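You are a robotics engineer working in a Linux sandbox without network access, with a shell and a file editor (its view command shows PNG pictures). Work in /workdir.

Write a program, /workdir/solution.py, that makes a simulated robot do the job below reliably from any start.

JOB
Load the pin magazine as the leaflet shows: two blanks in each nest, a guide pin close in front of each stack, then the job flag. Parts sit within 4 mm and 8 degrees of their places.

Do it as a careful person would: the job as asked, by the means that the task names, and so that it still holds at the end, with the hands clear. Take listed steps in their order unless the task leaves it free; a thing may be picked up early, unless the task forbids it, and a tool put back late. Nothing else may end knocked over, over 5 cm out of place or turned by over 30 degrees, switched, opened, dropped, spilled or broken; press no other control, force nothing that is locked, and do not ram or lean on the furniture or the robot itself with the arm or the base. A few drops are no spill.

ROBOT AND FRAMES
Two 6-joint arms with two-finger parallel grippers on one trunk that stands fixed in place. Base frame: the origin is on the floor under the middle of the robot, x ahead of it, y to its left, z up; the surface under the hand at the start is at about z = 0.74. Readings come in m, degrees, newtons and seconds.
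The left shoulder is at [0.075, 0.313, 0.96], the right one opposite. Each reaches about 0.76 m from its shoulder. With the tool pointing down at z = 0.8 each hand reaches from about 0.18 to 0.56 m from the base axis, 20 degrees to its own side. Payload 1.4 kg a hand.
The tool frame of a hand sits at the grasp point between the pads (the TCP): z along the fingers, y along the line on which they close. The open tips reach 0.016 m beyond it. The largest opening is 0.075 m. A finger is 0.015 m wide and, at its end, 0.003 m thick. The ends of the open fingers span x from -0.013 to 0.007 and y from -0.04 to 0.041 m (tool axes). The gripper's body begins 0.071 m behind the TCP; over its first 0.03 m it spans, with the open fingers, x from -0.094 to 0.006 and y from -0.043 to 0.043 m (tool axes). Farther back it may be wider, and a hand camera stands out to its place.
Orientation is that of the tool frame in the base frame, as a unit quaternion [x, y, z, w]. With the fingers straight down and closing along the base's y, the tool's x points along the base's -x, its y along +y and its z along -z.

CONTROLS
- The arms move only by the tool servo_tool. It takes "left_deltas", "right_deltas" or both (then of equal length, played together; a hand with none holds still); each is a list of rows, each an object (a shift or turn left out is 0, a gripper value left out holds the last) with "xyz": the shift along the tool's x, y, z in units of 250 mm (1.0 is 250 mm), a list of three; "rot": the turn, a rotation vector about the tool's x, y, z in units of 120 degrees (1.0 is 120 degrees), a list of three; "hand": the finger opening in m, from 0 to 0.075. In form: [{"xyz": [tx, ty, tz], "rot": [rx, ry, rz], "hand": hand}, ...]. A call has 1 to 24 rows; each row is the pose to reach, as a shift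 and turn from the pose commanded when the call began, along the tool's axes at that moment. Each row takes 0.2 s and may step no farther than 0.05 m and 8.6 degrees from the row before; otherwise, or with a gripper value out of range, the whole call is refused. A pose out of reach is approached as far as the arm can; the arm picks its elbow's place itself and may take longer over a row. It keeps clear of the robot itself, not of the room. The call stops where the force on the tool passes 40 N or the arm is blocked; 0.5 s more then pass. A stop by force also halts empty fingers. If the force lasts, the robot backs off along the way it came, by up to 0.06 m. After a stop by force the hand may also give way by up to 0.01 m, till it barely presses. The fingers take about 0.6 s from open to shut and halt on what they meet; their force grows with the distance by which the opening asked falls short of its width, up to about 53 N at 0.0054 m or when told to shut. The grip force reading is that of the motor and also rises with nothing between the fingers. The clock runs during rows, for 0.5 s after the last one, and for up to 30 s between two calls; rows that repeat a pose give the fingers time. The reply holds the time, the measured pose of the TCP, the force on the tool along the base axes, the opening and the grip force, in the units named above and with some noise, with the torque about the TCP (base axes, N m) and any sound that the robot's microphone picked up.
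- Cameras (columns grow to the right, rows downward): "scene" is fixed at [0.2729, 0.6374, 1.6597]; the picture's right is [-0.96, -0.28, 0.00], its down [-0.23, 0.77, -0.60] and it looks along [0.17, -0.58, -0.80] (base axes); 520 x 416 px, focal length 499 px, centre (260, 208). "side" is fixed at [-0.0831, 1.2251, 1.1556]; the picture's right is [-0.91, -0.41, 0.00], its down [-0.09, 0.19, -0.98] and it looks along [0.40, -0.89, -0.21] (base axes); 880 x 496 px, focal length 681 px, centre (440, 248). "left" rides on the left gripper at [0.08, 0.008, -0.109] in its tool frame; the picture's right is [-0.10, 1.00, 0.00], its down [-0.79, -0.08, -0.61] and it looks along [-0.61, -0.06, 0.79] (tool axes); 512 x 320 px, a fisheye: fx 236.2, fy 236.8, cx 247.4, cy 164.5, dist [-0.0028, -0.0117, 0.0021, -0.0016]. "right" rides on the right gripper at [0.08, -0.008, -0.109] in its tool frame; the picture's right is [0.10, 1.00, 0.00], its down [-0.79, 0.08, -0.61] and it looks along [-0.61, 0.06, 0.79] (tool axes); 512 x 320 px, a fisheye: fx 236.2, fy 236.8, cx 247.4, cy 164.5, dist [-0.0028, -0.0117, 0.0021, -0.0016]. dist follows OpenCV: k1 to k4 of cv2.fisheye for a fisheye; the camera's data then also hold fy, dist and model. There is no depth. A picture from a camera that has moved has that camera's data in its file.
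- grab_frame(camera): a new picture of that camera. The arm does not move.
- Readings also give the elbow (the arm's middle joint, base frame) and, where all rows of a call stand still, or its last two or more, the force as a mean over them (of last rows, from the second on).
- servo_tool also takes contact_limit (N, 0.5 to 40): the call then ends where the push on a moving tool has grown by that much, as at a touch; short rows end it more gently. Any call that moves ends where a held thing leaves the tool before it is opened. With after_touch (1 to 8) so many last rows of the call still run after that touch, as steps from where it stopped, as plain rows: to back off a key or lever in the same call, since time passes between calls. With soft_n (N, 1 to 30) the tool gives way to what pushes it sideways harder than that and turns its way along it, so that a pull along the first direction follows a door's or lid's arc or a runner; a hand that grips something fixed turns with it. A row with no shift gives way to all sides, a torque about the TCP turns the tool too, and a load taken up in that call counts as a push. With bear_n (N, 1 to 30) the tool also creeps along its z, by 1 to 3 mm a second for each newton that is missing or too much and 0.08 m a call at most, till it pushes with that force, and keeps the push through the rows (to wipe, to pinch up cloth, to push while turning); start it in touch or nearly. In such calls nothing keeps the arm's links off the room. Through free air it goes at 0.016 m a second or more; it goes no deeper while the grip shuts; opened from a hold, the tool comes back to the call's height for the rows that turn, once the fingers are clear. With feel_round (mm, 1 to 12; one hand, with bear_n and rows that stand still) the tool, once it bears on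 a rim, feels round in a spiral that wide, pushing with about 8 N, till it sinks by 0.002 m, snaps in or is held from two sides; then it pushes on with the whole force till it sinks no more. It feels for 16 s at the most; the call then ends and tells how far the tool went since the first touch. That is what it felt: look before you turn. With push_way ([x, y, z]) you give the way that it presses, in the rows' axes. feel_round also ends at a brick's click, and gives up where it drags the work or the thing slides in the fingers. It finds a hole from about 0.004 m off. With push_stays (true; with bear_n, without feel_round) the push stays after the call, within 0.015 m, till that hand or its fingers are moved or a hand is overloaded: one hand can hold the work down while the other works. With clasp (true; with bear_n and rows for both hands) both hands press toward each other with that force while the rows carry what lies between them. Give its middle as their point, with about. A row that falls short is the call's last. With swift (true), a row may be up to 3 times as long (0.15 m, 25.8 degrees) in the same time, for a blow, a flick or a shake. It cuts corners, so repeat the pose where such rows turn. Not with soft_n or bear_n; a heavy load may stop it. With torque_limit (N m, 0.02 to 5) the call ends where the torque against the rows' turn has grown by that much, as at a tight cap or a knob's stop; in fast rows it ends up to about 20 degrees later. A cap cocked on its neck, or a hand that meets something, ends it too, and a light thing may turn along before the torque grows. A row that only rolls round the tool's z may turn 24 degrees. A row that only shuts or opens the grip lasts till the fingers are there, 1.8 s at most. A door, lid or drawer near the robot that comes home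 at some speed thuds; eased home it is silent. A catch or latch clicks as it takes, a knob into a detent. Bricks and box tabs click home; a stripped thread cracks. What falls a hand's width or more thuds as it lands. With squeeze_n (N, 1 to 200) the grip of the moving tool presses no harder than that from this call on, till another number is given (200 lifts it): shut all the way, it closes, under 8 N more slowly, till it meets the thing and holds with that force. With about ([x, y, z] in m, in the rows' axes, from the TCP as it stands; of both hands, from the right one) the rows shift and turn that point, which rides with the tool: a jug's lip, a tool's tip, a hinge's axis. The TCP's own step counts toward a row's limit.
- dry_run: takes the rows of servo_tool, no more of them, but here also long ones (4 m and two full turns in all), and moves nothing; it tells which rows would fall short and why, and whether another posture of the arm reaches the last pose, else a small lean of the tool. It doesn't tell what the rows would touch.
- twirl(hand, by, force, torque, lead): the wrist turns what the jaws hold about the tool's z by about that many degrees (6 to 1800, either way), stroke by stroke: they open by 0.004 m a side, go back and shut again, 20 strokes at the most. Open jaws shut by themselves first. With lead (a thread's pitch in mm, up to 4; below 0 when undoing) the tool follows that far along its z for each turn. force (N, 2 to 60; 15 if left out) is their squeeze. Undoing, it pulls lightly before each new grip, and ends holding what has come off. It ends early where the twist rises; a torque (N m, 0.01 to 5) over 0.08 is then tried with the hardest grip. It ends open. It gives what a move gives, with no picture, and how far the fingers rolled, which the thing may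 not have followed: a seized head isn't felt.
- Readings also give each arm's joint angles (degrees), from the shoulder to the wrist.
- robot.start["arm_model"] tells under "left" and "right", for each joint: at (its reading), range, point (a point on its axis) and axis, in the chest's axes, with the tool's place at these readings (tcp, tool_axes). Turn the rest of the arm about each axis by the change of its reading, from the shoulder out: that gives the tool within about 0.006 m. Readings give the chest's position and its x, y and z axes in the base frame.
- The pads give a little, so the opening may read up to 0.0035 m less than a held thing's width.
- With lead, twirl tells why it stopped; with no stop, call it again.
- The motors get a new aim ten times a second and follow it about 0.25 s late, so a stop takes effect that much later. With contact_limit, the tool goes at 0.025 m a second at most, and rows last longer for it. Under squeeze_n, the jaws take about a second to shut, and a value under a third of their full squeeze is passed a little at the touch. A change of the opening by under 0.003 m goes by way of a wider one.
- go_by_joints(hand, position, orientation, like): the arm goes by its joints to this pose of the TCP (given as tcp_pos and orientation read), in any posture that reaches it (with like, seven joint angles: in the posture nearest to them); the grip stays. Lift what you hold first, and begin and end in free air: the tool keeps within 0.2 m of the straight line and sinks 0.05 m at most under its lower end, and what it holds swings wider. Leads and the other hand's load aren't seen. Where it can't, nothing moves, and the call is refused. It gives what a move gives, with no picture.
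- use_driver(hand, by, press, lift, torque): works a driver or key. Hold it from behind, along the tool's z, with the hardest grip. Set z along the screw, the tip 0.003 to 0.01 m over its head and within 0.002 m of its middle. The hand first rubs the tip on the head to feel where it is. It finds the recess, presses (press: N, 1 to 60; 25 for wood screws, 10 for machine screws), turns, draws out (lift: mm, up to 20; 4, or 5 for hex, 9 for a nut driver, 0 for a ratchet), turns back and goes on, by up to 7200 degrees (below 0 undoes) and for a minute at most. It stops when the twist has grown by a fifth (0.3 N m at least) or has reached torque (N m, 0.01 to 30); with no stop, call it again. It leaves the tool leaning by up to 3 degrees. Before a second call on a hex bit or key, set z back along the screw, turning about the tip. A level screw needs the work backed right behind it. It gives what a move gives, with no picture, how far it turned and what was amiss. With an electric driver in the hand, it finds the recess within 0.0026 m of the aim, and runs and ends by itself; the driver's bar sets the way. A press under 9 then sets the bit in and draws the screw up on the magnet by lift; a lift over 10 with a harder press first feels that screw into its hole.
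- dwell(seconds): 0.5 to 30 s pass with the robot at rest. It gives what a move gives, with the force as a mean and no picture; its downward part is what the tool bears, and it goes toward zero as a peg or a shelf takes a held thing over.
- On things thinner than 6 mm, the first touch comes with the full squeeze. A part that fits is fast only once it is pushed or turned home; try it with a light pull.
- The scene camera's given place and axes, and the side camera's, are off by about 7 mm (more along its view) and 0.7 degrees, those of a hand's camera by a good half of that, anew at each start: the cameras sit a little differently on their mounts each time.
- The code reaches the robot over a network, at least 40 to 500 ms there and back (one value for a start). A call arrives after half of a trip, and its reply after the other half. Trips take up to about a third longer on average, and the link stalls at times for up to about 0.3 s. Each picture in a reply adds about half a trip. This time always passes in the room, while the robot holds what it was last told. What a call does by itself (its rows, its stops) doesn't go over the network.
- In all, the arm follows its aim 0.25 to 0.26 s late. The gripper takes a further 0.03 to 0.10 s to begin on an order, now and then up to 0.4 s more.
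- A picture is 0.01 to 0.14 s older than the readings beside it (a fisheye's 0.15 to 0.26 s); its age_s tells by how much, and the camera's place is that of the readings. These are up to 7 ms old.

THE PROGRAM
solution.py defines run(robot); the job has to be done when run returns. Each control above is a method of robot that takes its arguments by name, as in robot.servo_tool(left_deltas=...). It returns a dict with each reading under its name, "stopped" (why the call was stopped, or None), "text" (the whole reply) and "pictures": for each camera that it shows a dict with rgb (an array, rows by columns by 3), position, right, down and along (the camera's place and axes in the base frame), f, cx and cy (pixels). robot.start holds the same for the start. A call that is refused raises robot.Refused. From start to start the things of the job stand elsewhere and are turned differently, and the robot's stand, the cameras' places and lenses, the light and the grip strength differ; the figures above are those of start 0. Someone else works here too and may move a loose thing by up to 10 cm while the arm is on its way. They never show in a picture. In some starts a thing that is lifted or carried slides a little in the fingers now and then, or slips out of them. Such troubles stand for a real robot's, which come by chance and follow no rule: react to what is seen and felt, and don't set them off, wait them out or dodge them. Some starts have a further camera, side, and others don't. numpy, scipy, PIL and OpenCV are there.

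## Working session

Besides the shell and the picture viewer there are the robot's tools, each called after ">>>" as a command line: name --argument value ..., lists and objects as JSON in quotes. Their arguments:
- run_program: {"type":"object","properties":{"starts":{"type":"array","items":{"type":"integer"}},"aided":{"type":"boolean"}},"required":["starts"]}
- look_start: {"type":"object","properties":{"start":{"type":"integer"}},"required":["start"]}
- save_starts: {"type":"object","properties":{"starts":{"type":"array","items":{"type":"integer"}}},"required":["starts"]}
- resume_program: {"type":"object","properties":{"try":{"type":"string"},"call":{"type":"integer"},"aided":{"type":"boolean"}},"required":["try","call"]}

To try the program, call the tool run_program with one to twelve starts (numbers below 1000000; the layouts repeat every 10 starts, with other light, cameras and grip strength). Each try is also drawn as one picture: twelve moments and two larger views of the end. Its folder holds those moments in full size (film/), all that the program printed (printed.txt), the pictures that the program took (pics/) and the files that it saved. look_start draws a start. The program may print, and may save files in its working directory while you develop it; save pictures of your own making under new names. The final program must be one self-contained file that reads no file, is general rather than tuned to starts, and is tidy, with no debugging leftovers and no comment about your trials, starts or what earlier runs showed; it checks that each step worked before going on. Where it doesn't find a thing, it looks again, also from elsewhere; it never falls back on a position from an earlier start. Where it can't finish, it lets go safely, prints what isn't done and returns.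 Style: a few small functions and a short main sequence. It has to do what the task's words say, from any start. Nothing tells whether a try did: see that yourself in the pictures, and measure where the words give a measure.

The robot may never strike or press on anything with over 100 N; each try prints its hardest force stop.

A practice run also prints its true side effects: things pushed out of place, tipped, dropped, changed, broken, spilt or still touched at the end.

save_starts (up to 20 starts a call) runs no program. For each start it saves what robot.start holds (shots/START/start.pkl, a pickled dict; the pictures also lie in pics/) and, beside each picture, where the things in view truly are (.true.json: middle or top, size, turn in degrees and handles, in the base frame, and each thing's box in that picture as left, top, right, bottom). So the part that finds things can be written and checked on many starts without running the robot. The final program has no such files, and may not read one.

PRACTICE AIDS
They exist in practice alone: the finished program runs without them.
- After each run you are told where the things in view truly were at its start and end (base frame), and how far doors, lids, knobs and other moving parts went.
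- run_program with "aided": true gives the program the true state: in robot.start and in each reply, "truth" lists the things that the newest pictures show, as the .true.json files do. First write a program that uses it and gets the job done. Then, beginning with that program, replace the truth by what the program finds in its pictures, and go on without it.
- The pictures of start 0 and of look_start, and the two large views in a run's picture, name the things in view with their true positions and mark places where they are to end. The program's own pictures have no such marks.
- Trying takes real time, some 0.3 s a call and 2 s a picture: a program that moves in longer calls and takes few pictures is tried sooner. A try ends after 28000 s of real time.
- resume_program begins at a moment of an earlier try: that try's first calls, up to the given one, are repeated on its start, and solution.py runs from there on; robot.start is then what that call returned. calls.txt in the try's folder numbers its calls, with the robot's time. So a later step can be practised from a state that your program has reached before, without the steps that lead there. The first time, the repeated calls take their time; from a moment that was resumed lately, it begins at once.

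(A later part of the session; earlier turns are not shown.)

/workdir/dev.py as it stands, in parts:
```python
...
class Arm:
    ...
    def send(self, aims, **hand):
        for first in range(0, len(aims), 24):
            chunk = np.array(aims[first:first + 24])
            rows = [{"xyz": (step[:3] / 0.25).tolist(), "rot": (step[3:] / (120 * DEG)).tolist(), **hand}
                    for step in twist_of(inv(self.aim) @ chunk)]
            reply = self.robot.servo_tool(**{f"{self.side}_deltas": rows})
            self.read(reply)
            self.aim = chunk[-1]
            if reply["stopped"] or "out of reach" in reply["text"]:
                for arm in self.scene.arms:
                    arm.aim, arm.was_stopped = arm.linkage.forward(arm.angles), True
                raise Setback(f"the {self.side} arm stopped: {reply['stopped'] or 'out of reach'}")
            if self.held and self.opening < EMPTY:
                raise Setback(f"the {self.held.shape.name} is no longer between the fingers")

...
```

```bash
cd /workdir && cat src/4_plan.py; cat dbg.py; cat ev.sh lg.sh nv.sh; cat st.py; cat judge.py; ls runs | tail -20
```

```text
# ---------------------------------------------------------------- choosing grips

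# Start and end are the part's poses on its parent and on the seat's; grip is the tool's pose on the part.
Move = namedtuple("Move", "cost arm part grip start seat end")
# Start is the tool's pose from the part's place, sweep the changes of the joints, seat where the part should get to.
Nudge = namedtuple("Nudge", "cost arm part opening start sweep seat")

PITCHES, LYING_PITCHES = (0, 12, 24, 35, 45, 52, 56, 59, 61, 63), (35, 45, 56, 59, 63, 75, 90, 105, 120, 135, 145)
SPINS = frame(turn=np.outer(np.arange(0, 360, 10) * DEG, UP))
PICK_GAP, RELEASE_GAP = 20 * MM, 9 * MM
BRUSH = 5 * MM  # round a lying part the open fingertips may brush the ground
OPEN_LANE = 0.45  # this far to the side, a nudged blank is clear of both the leaflet and the table's end
GIVE = 9 * MM  # the soft arm gives way by about this much as it pushes a blank
RELAY_COST = 4
RESERVE = np.array([0, 0, 9, 0, 0, 0]) * DEG  # a straighter elbow is too unsteady for gripping
EASY_MARGINS, LIMIT_COSTS = np.array([15, 15, 25, 15, 15, 15]) * DEG, np.array([1, 1, 3, 1, 1, 1])


def width_of(shape, grip):
    solid = shape.solids[-1]
    return 2 * (solid.half[0] if solid.is_round else solid.half @ abs(grip[:2, 1]).round())


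def jaw_points(shape, grip, gap):
    """Points on the hand as it opens by the gap round a part."""
    width = width_of(shape, grip)
    return np.vstack([hand_points(width + gap), finger_points(width, 1), finger_points(width, -1)])


def grips_of(shape, lying=False):
    """Costs and poses of the tool on a part, with the fingertips a little past its axis."""
    past = 3.5 if lying and not is_blank(shape) else 6
    rolls = (0,) if shape is not FLAG else (-90, 90) if lying else (0, 90, 180, 270)
    flips = (0, 180) if lying and shape is FLAG else (0,)
    heights = shape.tip_heights + (55, 40) * (lying and shape is PIN)
    costs, grips = [], []
    for roll, flip, pitch, (shallow, height) in product(
            rolls, flips, np.array(LYING_PITCHES if lying else PITCHES) * DEG, enumerate(heights)):
        turn = hand_turn(0, pitch) @ frame(turn=flip * DEG * UP)
        corners = apply(turn, TIP_CORNERS)
        grip = shifted(turn, (past * MM - corners[:, 0].max(), 0, height * MM - corners[:, 2].min()))
        costs.append(0.7 * shallow + min(3 * (pitch - 32 * DEG) ** 2, 1))
        grips.append(frame(turn=roll * DEG * UP) @ grip)
    return np.array(costs), np.array(grips)


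def faces_foot(grips):
    """Whether grips let a part be stood up while the camera watches its foot."""
    return (grips[:, 2, 2] < -0.3) & (grips[:, 2, 0] < 0.3)


def likenesses(shape, pose):
    """Costs and poses that all describe a part as the given pose does."""
    poses = pose[None] if shape is FLAG else pose @ SPINS
    if is_lying(pose) and shape is not FLAG:
        poses = np.vstack([poses, poses @ frame(shape.solids[0].height * UP, np.pi * X)])
    return 20 * poses[:, 2, 1] ** 2 * (shape is not FLAG), poses


def ends_of(seat):
    """Costs and poses in which a part may be let go at a seat; a blank may stop short and be pushed home."""
    costs, poses = likenesses(seat.shape, seat.pose)
    if seat.shape is FLAG:
        return np.array([0, 3.0 * RELAY_COST]), seat.pose @ SPINS[::len(SPINS) // 2]
    if in_hole(seat):
        return costs, shifted(poses, 6 * MM * UP)
    if not is_blank(seat.shape) or seat.parent.shape is not MAGAZINE:
        return costs, poses
    steady = 1.2 if seat.pose[2, 3] < (PLATE + 1) * MM else 0.73  # in radii; an upper blank must not tip off
    shorts = np.arange(0, steady * seat.shape.solids[0].half[0], 6 * MM)
    costs = np.repeat(3 * (shorts > 0) + shorts / (5 * MM), len(costs))
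    return costs, np.vstack([shifted(poses, -short * Y) for short in shorts])


def reach_cost(arm, tools, stretch=False):
    """How near each pose brings the arm to its joint limits; infinite if out of reach."""
    costs = np.full(tools.shape[:-2], np.inf)
    near = norm(level(place_of(tools) - 0.16 * tools[..., :3, 2]) - arm.linkage.base, axis=-1) < 0.62
    near &= tools[..., 2, 2] < -0.2
    if near.any():
        angles = arm.solve(tools[near])
        miss = norm(pose_gap(tools[near], arm.poses_at(angles)) / spread(1, 1), axis=-1)
        margin = np.minimum(angles - arm.linkage.low - RESERVE, arm.linkage.high - angles)
        strain = ramp(margin, EASY_MARGINS, 0) ** 2 @ LIMIT_COSTS + 0.1 * angles[:, 5] ** 2
        costs[near] = np.where((miss < 1) & (stretch | (margin[:, 2] >= 0)), strain, np.inf)
    return costs


def room_cost(clearance):
    return np.where(clearance > MM, 6 * MM / np.clip(clearance, MM, 12 * MM) - 0.5, np.inf)


def best_holds(arm, shape, grips, parent, choices, gap, skip):
    """For each grip, the cost and the pose of the part that suits the arm best among the choices."""
    lying = is_lying(choices[1][0])
    tools = shifted(parent.pose @ choices[1] @ grips[:, None], lying * BRUSH * UP)
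    costs = np.where(lying | faces_foot(grips)[:, None], choices[0] + reach_cost(arm, tools), np.inf)
    for grip, row, row_tools in zip(grips, costs, tools):
        points, best = jaw_points(shape, grip, gap), np.inf
        for batch in np.array_split(np.argsort(row), 1 + len(row) // 12):
            batch = batch[row[batch] < best]
            if len(batch):
                row[batch] += room_cost(arm.scene.clearance(row_tools[batch], points, skip))
                best = min(best, row[batch].min())
    return costs.min(1), choices[1][costs.argmin(1)]


def free_spots(scene, count):
    """Places on the table with room round them, within reach of both arms."""
    spots = lattice(np.arange(0.3, 0.58, 0.025), np.arange(-0.35, 0.36, 0.025), [TABLE])
    room = scene.distance(spots + 0.01 * UP, enough=0.11)
    reach = np.max([norm(level(spots) - arm.linkage.base, axis=1) for arm in scene.arms], 0)
    score, found = np.where(room > 0.055, 3 * room - reach, -np.inf), []
    while len(found) < count and score.max() > -np.inf:
        found.append(spots[score.argmax()])
        score[norm(spots - found[-1], axis=1) < 0.08] = -np.inf
    return found


def side_seats(scene, part):
    """Free places where a part can be set down to be gripped anew."""
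    shape, spots = part.shape, free_spots(scene, 6)
    poses = [frame(spot) for spot in spots if is_blank(shape)]
    if is_lying(part.pose):
        poses += [frame(spot, yaw * DEG * UP) @ laid_down(shape)
                  for spot, yaw in product(spots[:4], range(0, 360 if shape is FLAG else 180, 45))]
    return ([Seat("a free spot", shape, scene.table, pose) for pose in poses]
            + [seat for seat in scene.hole_seats(shape) if scene.is_free(seat, [part], 4 * MM)])


def touches(solid, pitch, height, normal):
    """Poses of the shut hand, one for each spin, that press a blank along a normal; the tips are at a height."""
    turns = SPINS @ hand_turn(0, pitch)
    points = apply(turns, np.vstack([finger_points(0, 1), finger_points(0, -1)]))
    lifts = height - points[..., 2:].min(1)
    foremost = np.where(points[..., 2] + lifts < solid.height, points @ normal, -np.inf).argmax(1)
    return shifted(turns, lifts * UP - level(points[range(len(turns)), foremost]) - solid.half[0] * normal)


def pushes(scene, part, seat):
    """Strokes of the shut fingertips that push a blank home against the fixed pins of its nest."""
    place, goal = place_of(part.pose), seat.parent.pose @ seat.pose
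    way = unit(level(place_of(goal) - place) + 1.2 * MM * goal[:3, 1])
    back = -8 * MM * way
    there_and_back = np.sin(np.linspace(0, np.pi, 22)) ** 2
    stroke = np.outer(there_and_back, level(place_of(goal) - place) + GIVE * way - back)
    for arm, pitch, height, slant in product(scene.arms, PITCHES[1::2], (12, 22), (-20, 0, 20)):
        hands = touches(part.shape.solids[0], pitch * DEG, height * MM, heading(bearing(way) + slant * DEG))
        tools = shifted(hands[:, None], [place + back, place_of(goal)])
        costs = height / 15 + abs(slant) / 30 + reach_cost(arm, tools, True).max(1)
        room = scene.clearance(tools[costs < np.inf], hand_points(0), [part])
        costs[costs < np.inf] += room_cost(room.min(1) - 2 * MM)
        start = shifted(hands[costs.argmin()], back)
        angles = arm.solve(shifted(start, place + stroke))
        yield Nudge(costs.min(), arm, part, 0, start, angles - angles[0], seat)


def nudges(scene, part):
    """Turns of the wrist that sweep a far blank nearer with the edge of one finger. The hand is rolled for
    that: with the camera underneath it could not be held flat enough."""
    place, radius = place_of(part.pose), part.shape.solids[0].half[0]
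    arm = min(scene.arms, key=lambda arm: norm(place - arm.linkage.base))
    for pitch, roll, side, hook in product((60, 70, 78), (60, 85), (-1, 1), (-7, -3, 1, 5, 13)):
        axes = frame(turn=(bearing(place - arm.linkage.base) + side * hook * DEG) * UP)
        hand = hand_turn(0, pitch * DEG) @ frame(turn=side * roll * DEG * UP) @ frame(side * WIDEST / 2 * Y - TIP)
        tips = lattice(np.arange(7, 20, 2) * MM, [-side * (radius + 14 * MM)], [17 * MM])
        starts = axes @ shifted(hand, tips)
        costs = 4 * RELAY_COST - 0.3 * (hook + tips[:, 0] / MM) + reach_cost(arm, shifted(starts, place), True)
        start, sweep = starts[costs.argmin()], np.outer(np.arange(0, 25, 2) * -side * DEG, np.eye(6)[4])
        tools = arm.poses_at(arm.solve(shifted(start, place)) + sweep)
        passed = level(place_of(tools @ inv(start) @ axes @ frame((10 * MM, -side * 14 * MM, 0)))) + TABLE * UP
        room = min(scene.clearance(tools, hand_points(WIDEST), [part]).min(),
                   scene.distance(passed[2:] + 0.01 * UP, [part], 0.05).min() - radius)
        astray = abs(abs(passed[-1, 1]) - OPEN_LANE) / 0.05
        yield Nudge(costs.min() + room_cost(room - 3 * MM) + astray, arm, part, WIDEST, start, sweep,
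                    Seat("somewhere nearer", part.shape, None, frame(passed[-1])))


def carries(scene, parts, seat):
    """Rounds of moves for like parts: to the seat if there is one, to a side seat, and nearer to an arm."""
    shape, lying, held = parts[0].shape, is_lying(parts[0].pose), parts[0].parent in scene.arms
    costs, grips = grips_of(shape, lying)
    if held:
        costs, grips = np.r_[0, costs], np.vstack([inv(parts[0].local)[None], grips])
        picks = {(parts[0].parent, parts[0]): (np.r_[0, np.inf + costs[1:]], [None] * len(grips))}
    else:
        picks = {(arm, part): best_holds(arm, shape, grips, part.parent, likenesses(shape, resting(part)),
                                         PICK_GAP, [part]) for arm, part in product(scene.arms, parts)}

    def ends(goal, gap):
        skip = parts if len(parts) == 1 else []
        return {arm: best_holds(arm, shape, grips, goal.parent, ends_of(goal), gap, skip) for arm in scene.arms}

    def moves(goal, goal_ends, extra):
        return [Move(cost, arm, part, grip, start, goal, end) for (arm, part), (pick, starts) in picks.items()
                for cost, grip, start, end in zip(costs + pick + goal_ends[arm][0] + extra, grips, starts,
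                                                  goal_ends[arm][1])]

    final = ends(seat, RELEASE_GAP) if seat else dict.fromkeys(scene.arms, (0, None))
    yield moves(seat, final, 0) if seat else []
    found = []
    for side_seat in side_seats(scene, parts[0]):
        between = ends(side_seat, PICK_GAP)
        # From a lying seat it is enough that the part can be stood up.
        enough = np.where(is_lying(side_seat.pose) & faces_foot(grips), 3 * RELAY_COST, np.inf)
        onward = min((costs + between[arm][0] + np.minimum(final[arm][0], enough)).min() for arm in scene.arms)
        found += moves(side_seat, between, RELAY_COST + onward)
    yield [move for move in found if scene.is_free(move.seat, [move.part])]
    if is_blank(shape) and not lying:
        near = [part for (_, part), (pick, _) in picks.items() if pick.min() < 1]
        yield [move for part in parts if part not in near for move in nudges(scene, part)]


def clearings(scene, parts):
    """Rounds of moves that take the nearest loose blank out of the hand's way."""
    gaps = {body: min(norm(place_of(body.pose - part.pose)) for part in parts) for body in scene.bodies
            if is_blank(body.shape) and body.parent is scene.table and body not in parts}
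    for body in sorted(gaps, key=gaps.get):
        if gaps[body] < 0.2:
            yield from carries(scene, [body], None)


def cheapest(rounds, random, variety):
    """The best move from rounds of ever more roundabout ones; variety keeps a failed move from being repeated."""
    best = None
    for moves in rounds:
        moves = [move._replace(cost=move.cost + variety * random.random()) for move in moves if move.cost < np.inf]
        best = min(moves + [best] * bool(best), key=lambda move: move.cost, default=None)
        if best and best.cost < RELAY_COST + 1:
            break
    return best

# ---- development harness (never part of the final file)
import pickle as _pk, time as _tm
class _Dbg:
    def __init__(s): s.views=[]; s.quiet=False; s.truth=[]; s.n=0; s.keep=False; s.line=[]; s.cands=[]; s.moves=[]; s.marks={}; s.seen=[]
    def match(s,view,body,pixels,normals,gaps,strength,misses,share,surprise,least):
        name=body.shape.name if getattr(body,'shape',None) else 'fingers'
        ok=share>=least and surprise<=7
        s.line.append(f"{name[:2]}{'' if ok else '!'}{share:.2f}/{surprise:.1f}/{len(gaps)}")
        s.marks.setdefault(s.n,[]).append((np.float32(pixels+normals*(gaps-misses)[:,None]),(strength>.25)&(abs(misses)<1),ok))
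        s.seen.append((s.n,name,inv(view.camera.pose)@body.pose@body.belief.error(body.belief.jitter),share,ok,len(gaps)))
        if s.keep:
            if not hasattr(view,'marks'): view.marks=[]; view.n=s.n; s.views.append(view)
            view.marks.append((pixels+normals*(gaps-misses)[:,None],(strength>.25)&(abs(misses)<1),ok))
    def cand(s,*a): s.cands.append(a)
    def __call__(s,*a):
        if not s.quiet:
            with np.printoptions(precision=1,suppress=True,linewidth=200):
                if s.line: print('      see',' '.join(s.line))
                print(f'[{s.n}]',*a)
        s.line=[]
    def true(s,scene,body):
        "estimate minus truth of a body's middle, in the magazine's axes (mm), and true tilt"
        T=[t for t in s.truth if t['name']==body.shape.name]; m=getattr(s,'mag',None)
        if not T or not m: return ''
        h=max(x.foot[2]+x.height for x in body.shape.solids)/2
        rel=inv(scene.magazine.pose)@body.pose; e=apply(rel,np.array([[0,0,h]]))[0]
        B=inv(frame([*m['centre'][:2],TABLE],m['yaw']*DEG*UP)); P=apply(B,np.array([t['centre'] for t in T])); i=norm(P-e,axis=1).argmin()
        return f"est {(e*1e3).round(1)} tilt {np.degrees(np.arccos(min(1,rel[2,2]))):.1f} yaw {np.degrees(bearing(rel[:3,0])):.0f} | est-true {((e-P[i])*1e3).round(1)} true tilt {T[i]['tilt']} yaw {T[i]['yaw']-m['yaw']}"
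    def draw(s,view,k=2):
        im=cv2.resize(np.uint8(255*np.clip(view.image/255,0,1)**.8),None,fx=k,fy=k,interpolation=cv2.INTER_CUBIC)
        for px,good,ok in view.marks:
            for u,g in zip(px,good):
                u=np.clip((u+.5)*k-.5,-9,9999).round().astype(int); cv2.rectangle(im,tuple(u),tuple(u+(k>1.4)),((0,255,0) if ok else (0,200,255)) if g else (255,0,0),-1)
        if view.opening is not None: im=im[::-1,::-1].copy()
        cv2.putText(im,str(view.n),(5,25),0,.8,(255,0,0),2); return im
DBG=_Dbg()
class Recorder:
    def __init__(s,r):
        s.r=r; s.start=dict(r.start); s.Refused=r.Refused; s.log=[]; s.note(r.start)
        if len(s.start.get('pictures',{}))<3:
            s.start['pictures']={}
            for c in ('left','right','scene'):
                a=r.grab_frame(camera=c); s.note(a); s.start['pictures'].update(a['pictures'])
            for h in ('left','right'):
                a=r.go_by_joints(hand=h,position=list(s.start[h+'_tcp_pos']),orientation=list(s.start[h+'_orientation']))
    def note(s,a):
        if a.get('truth'):
            DBG.truth=a['truth']
            for t in a['truth']:
                if 'maga' in t['name']: DBG.mag=t
    def __getattr__(s,n):
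        def f(**k):
            a=getattr(s.r,n)(**k); s.log.append((n,k,a)); DBG.n+=1; s.note(a)
            odd={x:y for x,y in a.items() if y and not x.startswith(('left_','right_','chest','left joints','right joints')) and x not in('text','time','truth','pictures','taken','stops so far')}
            if odd: DBG('REPLY',odd)
            return a
        return f
    def save(s):
        _pk.dump((s.start,s.log),open('rec.pkl','wb')); _pk.dump((DBG.moves,DBG.marks),open('dbg.pkl','wb')); _pk.dump(DBG.seen,open('seen.pkl','wb')); _pk.dump(DBG.states,open('states.pkl','wb'))
def _named(robot): return dict({k:v for k,v in globals().items() if isinstance(v,Shape) or isinstance(v,type) and v.__module__==Shape.__module__},robot=robot,refused=robot.Refused)
def dump_state(L):
    import io
    ids={id(v):k for k,v in _named(L.scene.robot).items()}; f=io.BytesIO()
    class P(_pk.Pickler):
        def persistent_id(s,o): return 'patch' if isinstance(o,Patch) else ids.get(id(o))
    P(f).dump((L,DBG.truth,getattr(DBG,'mag',None),DBG.n)); return f.getvalue()
def load_state(data,robot):
    import io
    named=_named(robot)
    class U(_pk.Unpickler):
        def persistent_load(s,k): return named.get(k)
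    L,DBG.truth,DBG.mag,DBG.n=U(io.BytesIO(data)).load()
    for b in L.scene.things: b.patches=[]
    L.scene.arms=L.arms
    return L
DBG.states={}
#!/bin/bash
# ev.sh run [lines] [from]
grep -E "depth|SETB|MOVE|FOUND|LOST|DROP|closed|cpu|REPLY|Trace|Error" runs/$1/out.txt | awk -F'[][]' -v a=${3:-9} '$2+0>=a || $2==""' | sed -e 's/guide pin/pin/g; s/job flag/flag/g; s/ the / /g; s/work_on //; s/ off \[.*//; s/  */ /g' | cut -c1-130 | uniq -f1 | head -${2:-30}
#!/bin/bash
# lg.sh run from to [see]
d=$(ls -d /workdir/runs/*$1 | tail -1)
awk -v a=$2 -v b=$3 -v s=${4:-0} '/^      see/{p=$0;next} /^\[/{n=substr($1,2)+0} n>=a&&n<=b{if(s&&p)print p; print} {p=""}' $d/out.txt | sed 's/look //; s/ yaw [-0-9.]*//g; s/est-true/e/; s/true tilt/tt/; s/  */ /g; s/\[ /[/g; s/ \]/]/g' | cut -c1-${5:-200}
#!/bin/bash
# nv.sh run : one line a seat: offsets (true) before/after each push
python - $1 <<'P'
import re,sys,numpy as np
t=open(f'/workdir/runs/{sys.argv[1]}/out.txt').read(); o=''
def tru(l):
    m=re.search(r'est \[(.*?)\].*est-true \[(.*?)\]',l); p=np.array(m[1].split(),float)-np.array(m[2].split(),float)
    x=min((-129,-43,43,129),key=lambda x:abs(x-p[0])); return f'({p[0]-x:.1f},{p[1]-(10.9 if abs(x)>99 else 19.9):.1f})'
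for l in t.splitlines():
    if 'MOVE nudge' in l:
        m=re.search(r'nudge (\w)\w+ ([\d.]+) pitch (\d+).*spin (-?\d+)',l); o+=(tru(l) if o.endswith(':') else '')+f' {m[1]}{m[2]}p{m[3]}s{m[4]} '
    elif 'nudged' in l: o+=tru(l)
    elif 'MOVE' in l: o+='\n'+' '.join(l.split()[i] for i in (0,3,7))+':'
    elif 'SETB' in l: o+=' !'+l.split(' ',3)[3][:40]+':'
print(o)
P
from dev import *
from rp import Replay
import sys,pickle,os
np.set_printoptions(precision=2,suppress=True,linewidth=200)
def state(run,n):
    r=Replay(run); f=f'v/states_{run}.pkl'; S=pickle.load(open(f if os.path.exists(f) else r.d+'/states.pkl','rb'))
    R=Recorder(r); r.i=n; return load_state(S[n],R),r
"stdin lines: start mx my myaw flagyaw | x y ... (mm) for 8 blanks (L L S S S S L L), 4 pins, flag"
import sys,numpy as np
S={'L':[(-129,10.9),(129,10.9)],'S':[(-43,19.9),(43,19.9)],'P':[(-129,-21.4),(129,-21.4),(-43,-5.4),(43,-5.4)],'F':[(0,-35)]}
for l in sys.stdin:
    a,b=l.split('|'); n,mx,my,yaw,fy=map(float,a.split()); P=np.array(b.split(),float).reshape(13,2)-[mx,my]
    def offs(y):
        c,s=np.cos(np.radians(y)),np.sin(np.radians(y)); Q=P@np.array([[c,-s],[s,c]])
        I=[np.linalg.norm(q-S[k],axis=1).argmin() for q,k in zip(Q,K)]
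        return np.array([np.linalg.norm(q-S[k][i]) for q,k,i in zip(Q,K,I)]),sorted(zip(K,I))
    K='LLSSSSLLPPPPF'; y=min(yaw+np.linspace(-.5,.5,21),key=lambda y:(offs(y)[0][8:]**2).sum()); o,I=offs(y)
    ok=I==sorted([('L',0),('L',1),('S',0),('S',1)]*2+[('P',i) for i in range(4)]+[('F',0)])
    print(int(n),'all seats' if ok else 'WRONG SEATS',f'worst blank {o[:8].max():.1f} mm, pins/flag {o[8:].max():.1f} mm, flag turn {fy-yaw:.0f}')
036_start104
036_start105
036_start106
036_start107
036_start108
036_start109
037_start1
037_start22
037_start3
037_start7
038_start1
038_start22
038_start3
038_start7
039_start51
039_start58
039_start62
039_start64
039_start67
039_start69
```

```bash
cd /workdir && ./lg.sh 039_start51 612 660 1 260; cat fall.py; cat rp.py; cat ov.py
```

```text
 see ma0.81/0.9/131 gu0.85/0.5/93 la0.96/0.3/25 sm0.85/0.4/41 sm0.93/0.2/30
[612] right est [131.1 -23.2 171.6] tilt 0.4 | e [-0.1 0.3 -0.4] tt 0 F [3. 0.5 -0.4]
 see ma0.94/1.2/273 RISE2.2 gu!0.71/0.5/93 gu!0.82/1.3/95 gu0.72/0.7/93 la0.93/0.3/55 la0.90/0.5/41 sm0.98/0.8/51 sm0.90/0.3/31 sm0.94/0.2/34
[614] right est [129.9 -26.4 85.7] tilt 0.4 | e [-0.6 -0.1 1.7] tt 0 F [0.2 0.3 0.]
 see (1.1) (1.2) (1.3) (1.5) (1.0) ma0.92/0.8/280 gu!0.75/0.6/93 gu!0.76/1.3/93 gu0.75/0.6/93 la0.95/0.7/59 la0.92/0.3/37 sm0.88/0.4/51 sm0.94/0.3/32 sm0.72/0.2/36
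[620] right est [129. -21.4 74.6] tilt 0.1 | e [-0.8 -0.3 1.6] tt 0 F [-0.6 -0.3 -2.1]
 see ma0.89/1.6/281 gu!0.75/0.1/81 gu!0.75/0.2/81 gu0.75/0.1/81 la0.83/0.5/59 la0.89/0.6/37 sm0.87/0.4/53 sm0.97/0.4/34 sm0.69/0.3/36
[623] right est [128.8 -21.5 64.5] tilt 0.1 | e [0.3 0.2 1.5] tt 0 F [-0.1 -0.5 0.3]
[623] depth -0.5 [-0.1 -0.2 -5.5]
 see ma0.96/1.2/292 gu!0.75/0.5/77 gu!0.55/1.5/77 gu0.75/0.5/77 la0.82/0.6/57 la0.95/0.6/39 sm0.81/0.6/53 sm0.91/0.4/34 sm0.67/0.4/36
[625] right est [128.8 -21.3 58.7] tilt 0.1 | e [-0. -0.5 1.7] tt 0 F [-1.1 -0.9 0.7]
[625] depth -0.5 [-0.2 0.1 -11.3]
 see ma0.92/0.8/235 gu!0.41/1.7/56 gu!0.39/2.8/61 la0.95/0.5/63 la0.94/0.5/34 sm0.94/0.4/48 sm0.97/0.1/31 sm0.88/0.2/34
[628] right est [129. -21.4 52.] tilt 0.0 | e [0.2 -0.6 -0.] tt 0 F [-0.7 0. -2.]
 see ma0.91/0.7/232 gu!0.34/4.0/56 gu!0.49/1.9/61 la0.94/0.5/63 la0.91/0.4/34 sm0.92/0.5/48 sm0.97/0.1/31 sm0.91/0.1/34
[629] LOST guide pin
 see gu!0.37/2.8/62 gu!0.39/2.8/62 gu!0.65/0.9/82 gu!0.17/0.5/40
[629] SETBACK work_on the guide pin is not where it was
Setback: the guide pin is not where it was.
 see ma0.91/1.2/264 ra0.95/0.6/43 la0.82/0.4/51 sm0.75/0.3/28 la0.96/0.3/26 sm0.95/0.3/21 sm0.89/0.4/27 sm0.73/0.2/15 gu!0.45/1.6/42 gu!0.43/1.6/42 gu!0.57/1.1/56 gu!0.47/0.8/15 gu!0.24/1.2/38 gu!0.38/0.8/37
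[632] right F [-2.1 -1.3 0.3]
 see ma0.87/1.2/206 ra0.96/0.6/69 la0.69/0.7/52 la0.81/0.5/26 sm0.82/0.2/28 sm0.69/0.5/16 gu!0.60/1.1/40 gu!0.60/1.1/40 gu!0.53/0.6/38 gu!0.25/0.6/40 gu!0.23/0.6/40
[634] right F [-5.1 0.2 -0.5]
 see ma0.93/1.3/292 la0.86/0.6/50 sm0.80/0.3/41 la0.92/0.6/26 sm0.88/0.5/24 sm0.90/0.5/40 sm0.95/0.5/22 gu!0.72/0.3/40 gu!0.72/0.3/40 gu!0.65/0.4/54 gu!0.27/1.3/33 <2:0.096> <2:0.096> <2:0.097> <2:0.097> <2:0.097> <2:0.097>
[636] FOUND guide pin est [133.3 153.4 5.9] tilt 90.0 | e [4.5 174.2 -46.1] tt 0
[636] right F [-4.3 -1.9 -1.8]
 see ma0.89/0.8/156 la0.82/0.3/76 sm0.84/0.2/44 sm0.91/0.3/22 sm0.88/0.5/33
[638] right est [133.3 153.4 5.9] tilt 90.0 | e [4.5 174.2 -46.1] tt 0 F [7.4 3.1 1.5]
[638] SETBACK work_on no grip brings a guide pin to its place
Setback: no grip brings a guide pin to its place.
 see ma0.85/1.1/175 la0.80/0.3/79 la0.90/0.4/21 sm0.86/0.1/42 sm0.86/0.6/22 sm0.82/0.2/33
[640] right est [133.3 153.4 5.9] tilt 90.0 | e [4.5 174.2 -46.1] tt 0 F [-2.4 -0.1 -1.3]
[640] SETBACK work_on no grip brings a guide pin to its place
Setback: no grip brings a guide pin to its place.
 see ma0.90/2.0/174 la0.82/1.3/79 la0.95/0.2/20 sm0.88/0.5/42 sm0.82/0.5/22 sm0.85/0.4/33
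[642] right est [133.3 153.4 5.9] tilt 90.0 | e [4.5 174.2 -46.1] tt 0 F [-4.1 -0.9 -1.7]
[642] SETBACK work_on no grip brings a guide pin to its place
Setback: no grip brings a guide pin to its place.
 see ma0.91/0.7/157 la0.78/0.3/79 la0.93/0.3/14 sm0.83/0.2/42 sm0.86/0.5/22 sm0.91/0.3/33
[644] right est [133.3 153.4 5.9] tilt 90.0 | e [4.5 174.2 -46.1] tt 0 F [-3.8 -0.6 -0.6]
[644] SETBACK work_on no grip brings a guide pin to its place
Setback: no grip brings a guide pin to its place.
 see ma0.89/0.7/158 la0.73/0.4/79 la0.86/0.2/14 sm0.88/0.2/42 sm1.00/0.5/22 sm0.94/0.3/33
[646] right est [133.3 153.4 5.9] tilt 90.0 | e [4.5 174.2 -46.1] tt 0 F [0. -0.4 -0.6]
[646] SETBACK work_on no grip brings a guide pin to its place
Setback: no grip brings a guide pin to its place.
 see ma0.95/1.6/157 la0.79/0.5/77 sm0.88/0.3/42 sm0.77/0.5/22 sm0.91/0.1/33
[648] right est [133.3 153.4 5.9] tilt 90.0 | e [4.5 174.2 -46.1] tt 0 F [-4.4 -0.9 -0.5]
[648] SETBACK work_on no grip brings a guide pin to its place
Setback: no grip brings a guide pin to its place.
 see ma0.90/1.1/147 la0.79/0.7/67 sm0.83/0.3/42 sm0.95/0.7/22 sm0.91/0.1/33
[650] right est [133.3 153.4 5.9] tilt 90.0 | e [4.5 174.2 -46.1] tt 0 F [1.9 0.4 1.]
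[650] SETBACK work_on no grip brings a guide pin to its place
Setback: no grip brings a guide pin to its place.
 see ma0.82/0.9/159 la0.81/0.2/79 sm0.90/0.2/42 sm1.00/0.3/22 sm0.91/0.6/33
[652] right est [133.3 153.4 5.9] tilt 90.0 | e [4.5 174.2 -46.1] tt 0 F [1.2 1. 0.9]
[652] SETBACK work_on no grip brings a guide pin to its place
Setback: no grip brings a guide pin to its place.
[652] SETBACK GAVE UP the guide pin of nest 4
 see ma0.89/1.5/164 la0.78/0.9/78 la0.94/0.2/16 sm0.88/0.3/42 sm0.77/0.2/22 sm0.94/0.4/33
[654] right est [133.3 153.4 5.9] tilt 90.0 | e [4.5 174.2 -46.1] tt 0 F [0.4 0.5 -1.1]
[654] SETBACK work_on no grip brings a guide pin to its place
Setback: no grip brings a guide pin to its place.
 see ma0.86/1.0/166 la0.78/0.5/78 la1.00/0.1/16 sm0.88/0.4/42 sm0.91/0.4/22 sm0.88/0.2/33
[656] right est [133.3 153.4 5.9] tilt 90.0 | e [4.5 174.2 -46.1] tt 0 F [-0.1 0.5 -0.3]
[656] SETBACK work_on no grip brings a guide pin to its place
Setback: no grip brings a guide pin to its place.
 see ma0.84/1.0/165 la0.83/0.8/77 la0.94/0.2/16 sm0.95/0.5/42 sm0.95/0.3/22 sm0.88/0.5/33
[658] right est [133.3 153.4 5.9] tilt 90.0 | e [4.5 174.2 -46.1] tt 0 F [-2.8 -0.4 -0.6]
[658] SETBACK work_on no grip brings a guide pin to its place
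Setback: no grip brings a guide pin to its place.
 see ma0.86/0.9/152 la0.84/0.5/74 sm0.79/0.2/42 sm0.91/0.4/22 sm0.94/0.3/33
[660] right est [133.3 153.4 5.9] tilt 90.0 | e [4.5 174.2 -46.1] tt 0 F [4. 1.2 0.6]
[660] SETBACK work_on no grip brings a guide pin to its place
Setback: no grip brings a guide pin to its place.
"passive replay of searches after drops"
from st import *
from dr import drops
import io,contextlib,re,glob,time
def play(L,r,a,b,each=None):
    for i in range(a,b):
        name,k,rep=r.log[i]
        if name=='grab_frame':
            r.i=DBG.n=i
            if k['camera'] in('left','right'):
                L.look(L.arms[k['camera']=='right'])
                if each: each(i+1)
        else:
            for x in L.arms:
                if f'{x.side}_deltas' in k or k.get('hand')==x.side: x.read(rep)
def judge(L,b,T):
    h=max(x.foot[2]+x.height for x in b.shape.solids)/2; m=DBG.mag
    e=apply(frame([*m['centre'][:2],TABLE],m['yaw']*DEG*UP)@inv(L.scene.magazine.pose)@b.pose,h*UP[None])[0]
    t=min((t for t in T if t['name']==b.shape.name),key=lambda t:norm(t['centre']-e),default=None)
    if t is None or norm(t['centre']-e)>.02: return f'FALSE {b.shape.name[:2]}{e.round(2)}'
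    return f"{b.shape.name[:2]}{((e-t['centre'])*1e3).round().astype(int)} {np.degrees(np.arccos(b.pose[2,2].clip(-1,1))):.0f}/{t['tilt']}"
if __name__=='__main__':
    DBG.quiet=len(sys.argv)<3; DBG.keep=not DBG.quiet
    for x in drops():
        if not re.search(sys.argv[1],f"{x['run'][-2:]}:{x['n']}"): continue
        L,r=state(x['run'],x['n']); sc=L.scene; [setattr(b,"patches",[]) for b in sc.things]; miss=sc.missing; when={}; T=[]; t0=time.time()
        def each(n):
            T.extend(DBG.truth)
            for b in miss:
                if b.parent and b not in when: when[b]=len(seen)
            seen.append(n)
        seen=[]; play(L,r,x['n'],x['end'],each)
        print(f"{x['run'][-2:]}:{x['n']}",x['name'][:2],f'{time.time()-t0:.0f}s',' | '.join(f'v{when[b]} '+judge(L,b,T) if b.parent else 'MISS '+b.shape.name[:2] for b in miss),flush=True)
    if DBG.views: cv2.imwrite('v/a.png',np.vstack([DBG.draw(v,2)[160:] for v in DBG.views[-3:]])[:,:,::-1])
import pickle,glob
class Replay:
    class Refused(Exception): pass
    def __init__(s,name):
        s.d=sorted(glob.glob(f'/workdir/runs/*{name}'))[-1]; s.start,s.log=pickle.load(open(s.d+'/rec.pkl','rb')); s.i=0; s.stop=len(s.log)
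    def __getattr__(s,n):
        def f(**k):
            if s.i>=s.stop: raise KeyboardInterrupt
            m,kk,a=s.log[s.i]; s.i+=1
            if m!=n or k.keys()!=kk.keys(): raise KeyboardInterrupt(f'diverged at {s.i}')
            return a
        return f
"overlay sheet: ov.py run first last [step] ; or ov.py run n1,n2,..."
import sys,glob,pickle,cv2,numpy as np
d=sorted(glob.glob(f'runs/*{sys.argv[1]}'))[-1]; start,log=pickle.load(open(d+'/rec.pkl','rb')); _,marks=pickle.load(open(d+'/dbg.pkl','rb'))
G=[i+1 for i,(n,k,a) in enumerate(log) if n=='grab_frame']
N=[min(G,key=lambda g:abs(g-int(x))) for x in sys.argv[2].split(',') if x] if ',' in sys.argv[2] else [g for g in G if int(sys.argv[2])<=g<=int(sys.argv[3])][::int(sys.argv[4]) if len(sys.argv)>4 else 1]
N=N[:12]; k=1 if len(N)>4 else 1.5 if len(N)>1 else 2.5; ims=[]; c=3 if len(N)>4 else 2 if len(N)>1 else 1
for n in N:
    cam,p=list(log[n-1][2]['pictures'].items())[0]
    im=cv2.resize(np.uint8(255*(p['rgb']/255)**.8),None,fx=k,fy=k,interpolation=cv2.INTER_CUBIC)
    for px,good,ok in marks.get(n,[]):
        for u,g in zip(px,good):
            u=np.clip((u+.5)*k-.5,-9,9999).round().astype(int); cv2.rectangle(im,tuple(u),tuple(u+(k>1.4)),((0,255,0) if ok else (0,200,255)) if g else (255,0,0),-1)
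    if cam in('left','right'): im=im[::-1,::-1].copy()
    else: im=cv2.resize(im,(int(512*k),int(320*k)),interpolation=cv2.INTER_AREA)
    cv2.putText(im,str(n),(5,25),0,.8,(255,0,0),2); ims.append(im)
ims+=[ims[0]*0]*(-len(ims)%c)
cv2.imwrite('v/a.png',np.vstack([np.hstack(ims[i:i+c]) for i in range(0,len(ims),c)])[:,:,::-1])
```

```bash
cd /workdir && ./ev.sh 039_start69 200 9 | tail -70; tail -22 runs/039_start69/out.txt | cut -c1-220
```

```text
[301] SETBACK no grip brings a large blank to its place
[315] SETBACK GAVE UP upper blank of nest 4
[315] MOVE upper blank of nest 2 right 1.5 pitch 52 spin 0 tip [-0.5 0. 12. ]
[327] closed 0.035 [ 0.5 -0.3 0.2]
[330] REPLY {'heard': 'thud'}
[330] DROP upper blank of nest 2 0 15 [ 625.8 -206.7 899.1]
[330] SETBACK dropped
[331] SETBACK grip small blank is no longer between fingers
[334] FOUND small blank est [276.5 228.9 16. ] tilt 0.0 yaw 108 | est-true [-1. 2.1 -0. ] true tilt 0 yaw 62.0
[334] MOVE upper blank of nest 2 right 1.5 pitch 52 spin 0 tip [-0.5 0. 12. ]
[343] closed 0.0348 [ 1. -0.2 -0.5]
[361] MOVE upper blank of nest 3 right 1.0 pitch 45 spin 0 tip [-1.4 0. 12. ]
[370] closed 0.0348 [ 0.7 0. -0.2]
[373] REPLY {'heard': 'thud'}
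[373] DROP upper blank of nest 3 1 14 [ 499.8 -276.5 905.5]
[373] SETBACK dropped
[374] SETBACK grip small blank is no longer between fingers
[377] FOUND small blank est [357.1 142.8 16. ] tilt 0.0 yaw 108 | est-true [-1. 2.2 -0. ] true tilt 0 yaw 82.0
[377] MOVE upper blank of nest 3 right 0.9 pitch 45 spin 0 tip [-1.4 0. 12. ]
[388] closed 0.035 [-1.7 -0.6 1.8]
[404] MOVE pin of nest 1 left 1.1 pitch 35 spin 0 tip [-2.6 0. 77. ]
[417] closed 0.0111 [ 0.8 0. -0.7]
[420] REPLY {'heard': 'thud'}
[420] DROP pin of nest 1 5 8 [499.1 172.4 960.8]
[420] SETBACK dropped
[421] SETBACK grip pin is no longer between fingers
[432] FOUND pin est [-130.1 -20.7 52. ] tilt 1.4 yaw 0 | est-true [ 16. 21.5 -18. ] true tilt 0 yaw -27.0
[432] MOVE pin of nest 4 left 0.0 pitch 35 spin -20 tip [-2.6 0. 70. ]
[441] closed 0.0111 [-0.4 0.3 0.2]
[444] REPLY {'heard': 'thud'}
[444] DROP pin of nest 4 9 14 [419.8 -74.8 956.6]
[444] SETBACK dropped
[445] SETBACK grip pin is no longer between fingers
[474] FOUND pin est [-156.5 -29.4 70. ] tilt 0.0 yaw 108 | est-true [-10.4 12.8 0. ] true tilt 0 yaw -27.0
[474] MOVE pin of nest 4 left 0.1 pitch 35 spin -20 tip [-2.6 0. 70. ]
[482] closed 0.0109 [-0.3 0.1 2.4]
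[496] depth -0.5 [-0.4 -0.7 -7.4]
[498] depth -0.5 [ -0.1 -0.3 -13.1]
[501] MOVE pin of nest 2 left 1.0 pitch 35 spin 0 tip [-2.6 0. 77. ]
[509] closed 0.0109 [-1.3 -0.3 1.7]
[512] REPLY {'heard': 'thud'}
[512] DROP pin of nest 2 6 11 [488.8 84.4 961.6]
[512] SETBACK dropped
[513] SETBACK grip pin is no longer between fingers
[518] FOUND pin est [ 59.5 -21.9 30. ] tilt 89.9 yaw -96 | est-true [ 3.4 1.9 -0. ] true tilt 90 yaw 263.0
[518] MOVE a free spot left 9.0 pitch 120 spin -135 tip [ 3.5 0. 70. ]
[529] closed 0.0105 [-3.3 1.3 0.7]
[543] MOVE pin of nest 2 right 1.6 pitch 56 spin 0 tip [-2.4 0. 70. ]
[554] closed 0.0109 [-2. -0.4 0.3]
[570] depth -0.5 [-3.9 1.4 0. ]
[580] depth -1.2 [-0.4 -0.5 -5.6]
[582] depth -1.2 [-0.5 -0.1 -7.4]
[585] MOVE pin of nest 3 left 1.0 pitch 35 spin 0 tip [-2.6 0. 77. ]
[595] closed 0.0109 [-0.9 0.4 2.1]
[598] REPLY {'heard': 'thud'}
[598] DROP pin of nest 3 1 12 [521.8 214.9 961.9]
[598] SETBACK dropped
[599] SETBACK grip pin is no longer between fingers
[604] FOUND pin est [-256.5 26.5 5.9] tilt 90.0 yaw -14 | est-true [-3.4 1.5 -0.1] true tilt 90 yaw -18.0
[604] MOVE a free spot left 7.2 pitch 120 spin -135 tip [ 3.5 0. 70. ]
[614] closed 0.0105 [ 0.9 -0.5 0.5]
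[629] MOVE pin of nest 3 right 1.5 pitch 56 spin 0 tip [-2.4 0. 70. ]
[641] closed 0.0111 [ 2.1 0.1 -0.2]
[654] depth -0.5 [-0.2 -0.7 -6.2]
[656] depth -0.5 [ -0.2 -0.2 -11.2]
[659] MOVE flag left 0.0 pitch 35 spin -90 tip [-0. -2.6 46. ]
[671] closed 0.0292 [ 1.3 -0.9 -0.7]
[685] depth -0.5 [-0.1 0.2 -4.8]
[687] depth -0.5 [ -0.1 0.3 -17.2]
[702] cpu 232
[687] depth -0.5 [ -0.1   0.3 -17.2]
      see ma0.96/1.4/368 jo0.98/0.4/46 sm0.85/0.2/27 sm0.84/0.3/32 sm0.92/0.4/26 sm1.00/0.7/16 gu0.64/0.3/53
[690] look left est [ -0.1 -35.   41. ] tilt 0.2 yaw -0 | est-true [ 0.2 -0.3 -0. ] true tilt 0 yaw -1.0 F [ 0.4  0.7 -1.6]
      see ma0.98/1.2/280 la0.95/0.5/42 sm0.92/0.2/25 la0.95/0.2/21 sm0.95/0.5/19 la0.70/0.5/23 sm0.86/0.2/29 gu0.95/0.6/40 gu0.97/0.5/37 gu0.70/0.3/40 gu0.92/0.7/38 jo0.97/0.4/33
[694] inspect [0, 0, 0, 0, 0, 0, 0, 0, 0, 0, 0, 0, 0]
      see ma0.92/1.0/225 ra1.00/0.8/64 la0.85/0.7/20 sm0.78/0.4/23 la0.90/0.3/30 sm1.00/0.5/19 gu0.88/0.3/33 gu0.78/0.5/23 gu!0.27/0.2/15 gu0.90/0.4/42 jo0.88/0.5/32
[700] inspect [0, 0, 0, 0, 0, 0, 0, 0, 0, 0, np.int64(0), 0, 0]
[700] final large blank est [-19.3  77.1  16. ] tilt 0.0 yaw 108 | est-true [  0.7  -0.5 -11. ] true tilt 143 yaw -7.0
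[700] final small blank est [43.  19.9 40. ] tilt 0.0 yaw 0 | est-true [-0.1  0.6 -0. ] true tilt 0 yaw 74.0
[700] final large blank est [-129.4   11.1   72. ] tilt 0.0 yaw 0 | est-true [ 0.4 -0.3 -0. ] true tilt 0 yaw 130.0
[700] final small blank est [43.  20.2 72. ] tilt 0.0 yaw 0 | est-true [ 0.2  0.  -0. ] true tilt 0 yaw 65.0
[700] final large blank est [128.7  11.3  40. ] tilt 0.0 yaw 0 | est-true [ 0.6  1.2 -0. ] true tilt 0 yaw 11.0
[700] final small blank est [-42.8  20.   40. ] tilt 0.0 yaw 0 | est-true [ 0.4  0.4 -0. ] true tilt 0 yaw 64.0
[700] final large blank est [-127.5   10.2   40. ] tilt 0.0 yaw 0 | est-true [ 0.2 -0.9 -0. ] true tilt 0 yaw 179.0
[700] final small blank est [-43.   20.2  72. ] tilt 0.0 yaw 0 | est-true [ 0.1  0.5 -0. ] true tilt 0 yaw 44.0
[700] final guide pin est [-43.2  -5.6  52.2] tilt 0.2 yaw -0 | est-true [0.2 0.1 0.2] true tilt 0 yaw 61.0
[700] final guide pin est [128.9 -21.3  52.2] tilt 0.2 yaw 0 | est-true [0.6 1.1 0.2] true tilt 0 yaw -5.0
[700] final guide pin est [-130.2  -20.1   52. ] tilt 1.7 yaw 0 | est-true [-33.6  -0.3  22. ] true tilt 90 yaw 284.0
[700] final guide pin est [42.8 -5.4 52. ] tilt 0.1 yaw 0 | est-true [-0.2  0.7 -0. ] true tilt 0 yaw -30.0
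[700] final job flag est [ -0.  -35.   40.8] tilt 0.1 yaw -0 | est-true [ 0.2 -0.2 -0.2] true tilt 0 yaw -1.0
The magazine is loaded.
[702] cpu 232
```

```bash
cd /workdir && for d in runs/*; do [ -f $d/out.txt ] || continue; grep -q DROP $d/out.txt && continue; n=$(grep -c "MOVE" $d/out.txt); s=$(grep -E "SETBACK work_on.*(no longer|not where)" $d/out.txt | sed 's/SETBACK work_on the //; s/ is no longer between the fingers/:slip/; s/ is not where it was/:moved/; s/ blank//' | tr '\n' ' '); i=$(grep "inspect" $d/out.txt | sed 's/np.int64//g; s/.*inspect//; s/[^0-9]//g' | tr '\n' ' '); [ $n -ge 10 ] && echo "$(basename $d) $n $s | $i"; done | sed 's/0000000000000/-/g' | cut -c1-200
```

```text
011_start3 14  | 
011_start6 14  | 
011_start7 15  | 
012_start20 14 [33] large:moved  | - 0000000000100 
012_start21 16 [204] small:moved  | - - 
012_start22 16  | - - 
012_start23 11 [373] guide pin:moved  | 
012_start25 14  | - - 
012_start26 19  | - - 
012_start27 23  | 
012_start28 10 [128] small:moved  | 
012_start29 17  | - - 
012_start32 15 [419] guide pin:slip  | 
015_start23 17  | - - 
015_start27 19 [205] large:moved  | - - 
015_start28 17  | - - 
015_start32 16  | - - 
021_start24 11  | 
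024_start24 12 [181] guide pin:slip  | - - 
030_start60 13  | - 0000000010000 
030_start61 13  | - - 
030_start62 17 [65] large:moved [133] magazine:moved [156] magazine:moved [178] magazine:moved [200] magazine:moved [222] magazine:moved [244] magazine:moved [266] magazine:moved [288] magazine:moved 
030_start63 15  | - - 
030_start64 17 [58] large:moved  | - - 
030_start65 15 [32] large:moved  | - - 
030_start66 14  | - - 
030_start67 18  | - - 
030_start68 34  | 
030_start69 15  | - - 
031_start62 16 [64] large:moved [418] guide pin:moved  | 0000000001000 - 
031_start68 16  | - - 
031_start72 16 [145] small:moved  | - - 
031_start73 21  | - - 
031_start75 13  | - - 
031_start77 21  | - - 
031_start78 19  | - - 
033_start80 14  | 0000000010000 0000000010000 
033_start81 13  | - 0000000000010 
033_start82 20 [35] large:moved  | - - 
033_start83 19  | - - 
033_start84 20  | 
033_start85 14  | - - 
033_start86 14 [225] small:moved  | - - 
033_start87 17  | - - 
033_start88 15  | - - 
033_start89 13  | - - 
036_start100 14 [212] small:moved  | - - 
036_start101 13  | - - 
036_start102 17 [211] large:moved  | - - 
036_start103 15  | - - 
036_start104 17  | - - 
036_start105 14 [86] small:moved  | - - 
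036_start106 14  | - - 
036_start107 19  | - - 
036_start108 17 [182] large:moved  | - - 
036_start109 15 [124] small:moved  | - - 
038_start1 16  | - - 
038_start22 17  | - - 
038_start3 20  | - - 
038_start7 18 [280] large:moved  | - - 
```

```bash
cd /workdir && for d in runs/0[1-3]*; do [ -f $d/out.txt ] || continue; grep -q DROP $d/out.txt && continue; awk -v d=$(basename $d) '/MOVE/{m=$0; sub(/ pitch.*/,"",m)} /closed/{c=substr($1,2)+0} /SETBACK/ && /stopped|no longer/ && !/SETBACK grip/{n=substr($1,2)+0; s=$0; sub(/.*SETBACK [a-z_]* /,"",s); print d, m, "+" n-c, substr(s,1,70)}' $d/out.txt; done | cut -c1-170; grep -h "inspect" -B1 runs/033_start80/out.txt | cut -c1-250; grep final runs/033_start80/out.txt | sed -n 9,12p
```

```text
012_start21 [131] MOVE the upper blank of nest 1 right 0.1  +1 the right arm stopped: stopped in row 8 (right hand): the held thing l
012_start21 [228] MOVE the upper blank of nest 3 right 0.9  +1 the right arm stopped: stopped in row 8 (right hand): the held thing l
012_start27 [237] MOVE the upper blank of nest 4 right 8.4  +21 the right arm stopped: stopped in row 3 (right hand): the force on the
012_start32 [410] MOVE the guide pin of nest 3 left 1.0  +1 the guide pin is no longer between the fingers
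015_start23 [222] MOVE the upper blank of nest 2 right 1.0  +1 the right arm stopped: stopped in row 8 (right hand): the held thing l
015_start23 [260] MOVE the upper blank of nest 3 right 3.6  +2 the right arm stopped: stopped in row 8 (right hand): the held thing l
015_start23 [382] MOVE the guide pin of nest 3 left 1.8  +1 the left arm stopped: stopped in row 8 (left hand): the held thing lef
017_start24  +81 right arm stopped: stopped in row 5 (right hand): the arm was blocked 
024_start24 [167] MOVE the guide pin of nest 4 right 1.1  +1 the guide pin is no longer between the fingers
030_start67 [482] MOVE the guide pin of nest 2 left 1.5  +1 the left arm stopped: stopped in row 8 (left hand): the held thing lef
030_start68 [54] MOVE the lower blank of nest 4 right 0.5  +1 the right arm stopped: stopped in row 8 (right hand): the held thing l
030_start68 [151] MOVE the lower blank of nest 3 right 1.6  +2 the right arm stopped: stopped in row 7 (right hand): the held thing l
031_start78 [540] MOVE the guide pin of nest 2 left 1.1  +2 the left arm stopped: stopped in row 7 (left hand): the held thing lef
032_start44 [82] MOVE the lower blank of nest 4 right 4.4  +3 the right arm stopped: stopped in row 15 (right hand): the held thing 
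032_start54 [29] MOVE a free spot right 4.2  +1 the right arm stopped: stopped in row 8 (right hand): the held thing l
033_start80 [107] MOVE the lower blank of nest 3 right 0.9  +1 the right arm stopped: stopped in row 8 (right hand): the held thing l
033_start82 [90] MOVE the lower blank of nest 4 right 0.8  +3 the right arm stopped: stopped in row 9 (right hand): the held thing l
033_start82 [321] MOVE the guide pin of nest 1 left 1.2  +3 the left arm stopped: stopped in row 7 (left hand): the held thing lef
033_start83 [438] MOVE the guide pin of nest 2 left 1.5  +1 the left arm stopped: stopped in row 8 (left hand): the held thing lef
033_start84 [342] MOVE nudge right 14.4 +113 the right arm stopped: stopped in row 3 (right hand): the arm was bloc
033_start84 [382] MOVE nudge right 14.4 +153 the right arm stopped: stopped in row 3 (right hand): the arm was bloc
033_start85 [152] MOVE the upper blank of nest 4 right 1.0  +3 the right arm stopped: stopped in row 12 (right hand): the held thing 
034_start94 [75] MOVE a free spot right 4.4  +1 the right arm stopped: stopped in row 8 (right hand): the held thing l
036_start102 [53] MOVE the lower blank of nest 1 left 0.2  +2 the left arm stopped: stopped in row 7 (left hand): the held thing lef
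036_start104 [52] MOVE the lower blank of nest 4 right 0.2  +1 the right arm stopped: stopped in row 8 (right hand): the held thing l
036_start106 [237] MOVE the guide pin of nest 1 left 1.0  +1 the left arm stopped: stopped in row 8 (left hand): the held thing lef
036_start107 [166] MOVE the upper blank of nest 1 right 0.0  +3 the right arm stopped: stopped in row 10 (right hand): the held thing 
036_start107 [185] MOVE the upper blank of nest 1 right 0.0  +1 the right arm stopped: stopped in row 8 (right hand): the held thing l
036_start107 [311] MOVE the upper blank of nest 2 right 1.1  +3 the right arm stopped: stopped in row 9 (right hand): the held thing l
      see ma0.95/1.4/200 ra1.00/0.5/54 la1.00/0.5/23 sm0.84/0.4/19 la0.84/0.4/43 sm0.94/0.4/32 gu!0.38/0.2/29 gu0.83/0.4/42 gu0.91/0.4/23 jo1.00/0.4/32
[408] inspect [0, 0, 0, 0, 0, 0, 0, 0, np.int64(1), 0, 0, 0, 0]
      see ma0.97/0.8/247 ra1.00/0.5/38 la0.91/0.3/47 sm0.88/0.4/34 la0.94/0.4/16 la0.91/0.3/22 sm1.00/0.3/18 la1.00/0.5/16 sm0.85/0.2/26 gu!0.55/0.9/38 gu0.78/0.6/36 gu0.80/0.3/35 gu0.93/0.7/42 jo0.94/0.2/32
[414] inspect [0, 0, 0, 0, 0, 0, 0, 0, np.int64(1), 0, 0, 0, 0]
[414] final guide pin est [43.  -5.5 48.6] tilt 0.2 yaw 0 | est-true [ 0.2  0.2 -3.4] true tilt 0 yaw -39.0
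[414] final guide pin est [-43.1  -5.3  52. ] tilt 0.2 yaw 0 | est-true [ 0.9  0.4 -0. ] true tilt 0 yaw -39.0
[414] final guide pin est [-128.9  -21.4   52.4] tilt 0.1 yaw 0 | est-true [0.6 0.6 0.4] true tilt 0 yaw -30.0
[414] final guide pin est [129.  -21.3  52.3] tilt 0.1 yaw 0 | est-true [ 0.7 -1.   0.3] true tilt 0 yaw -50.0
```

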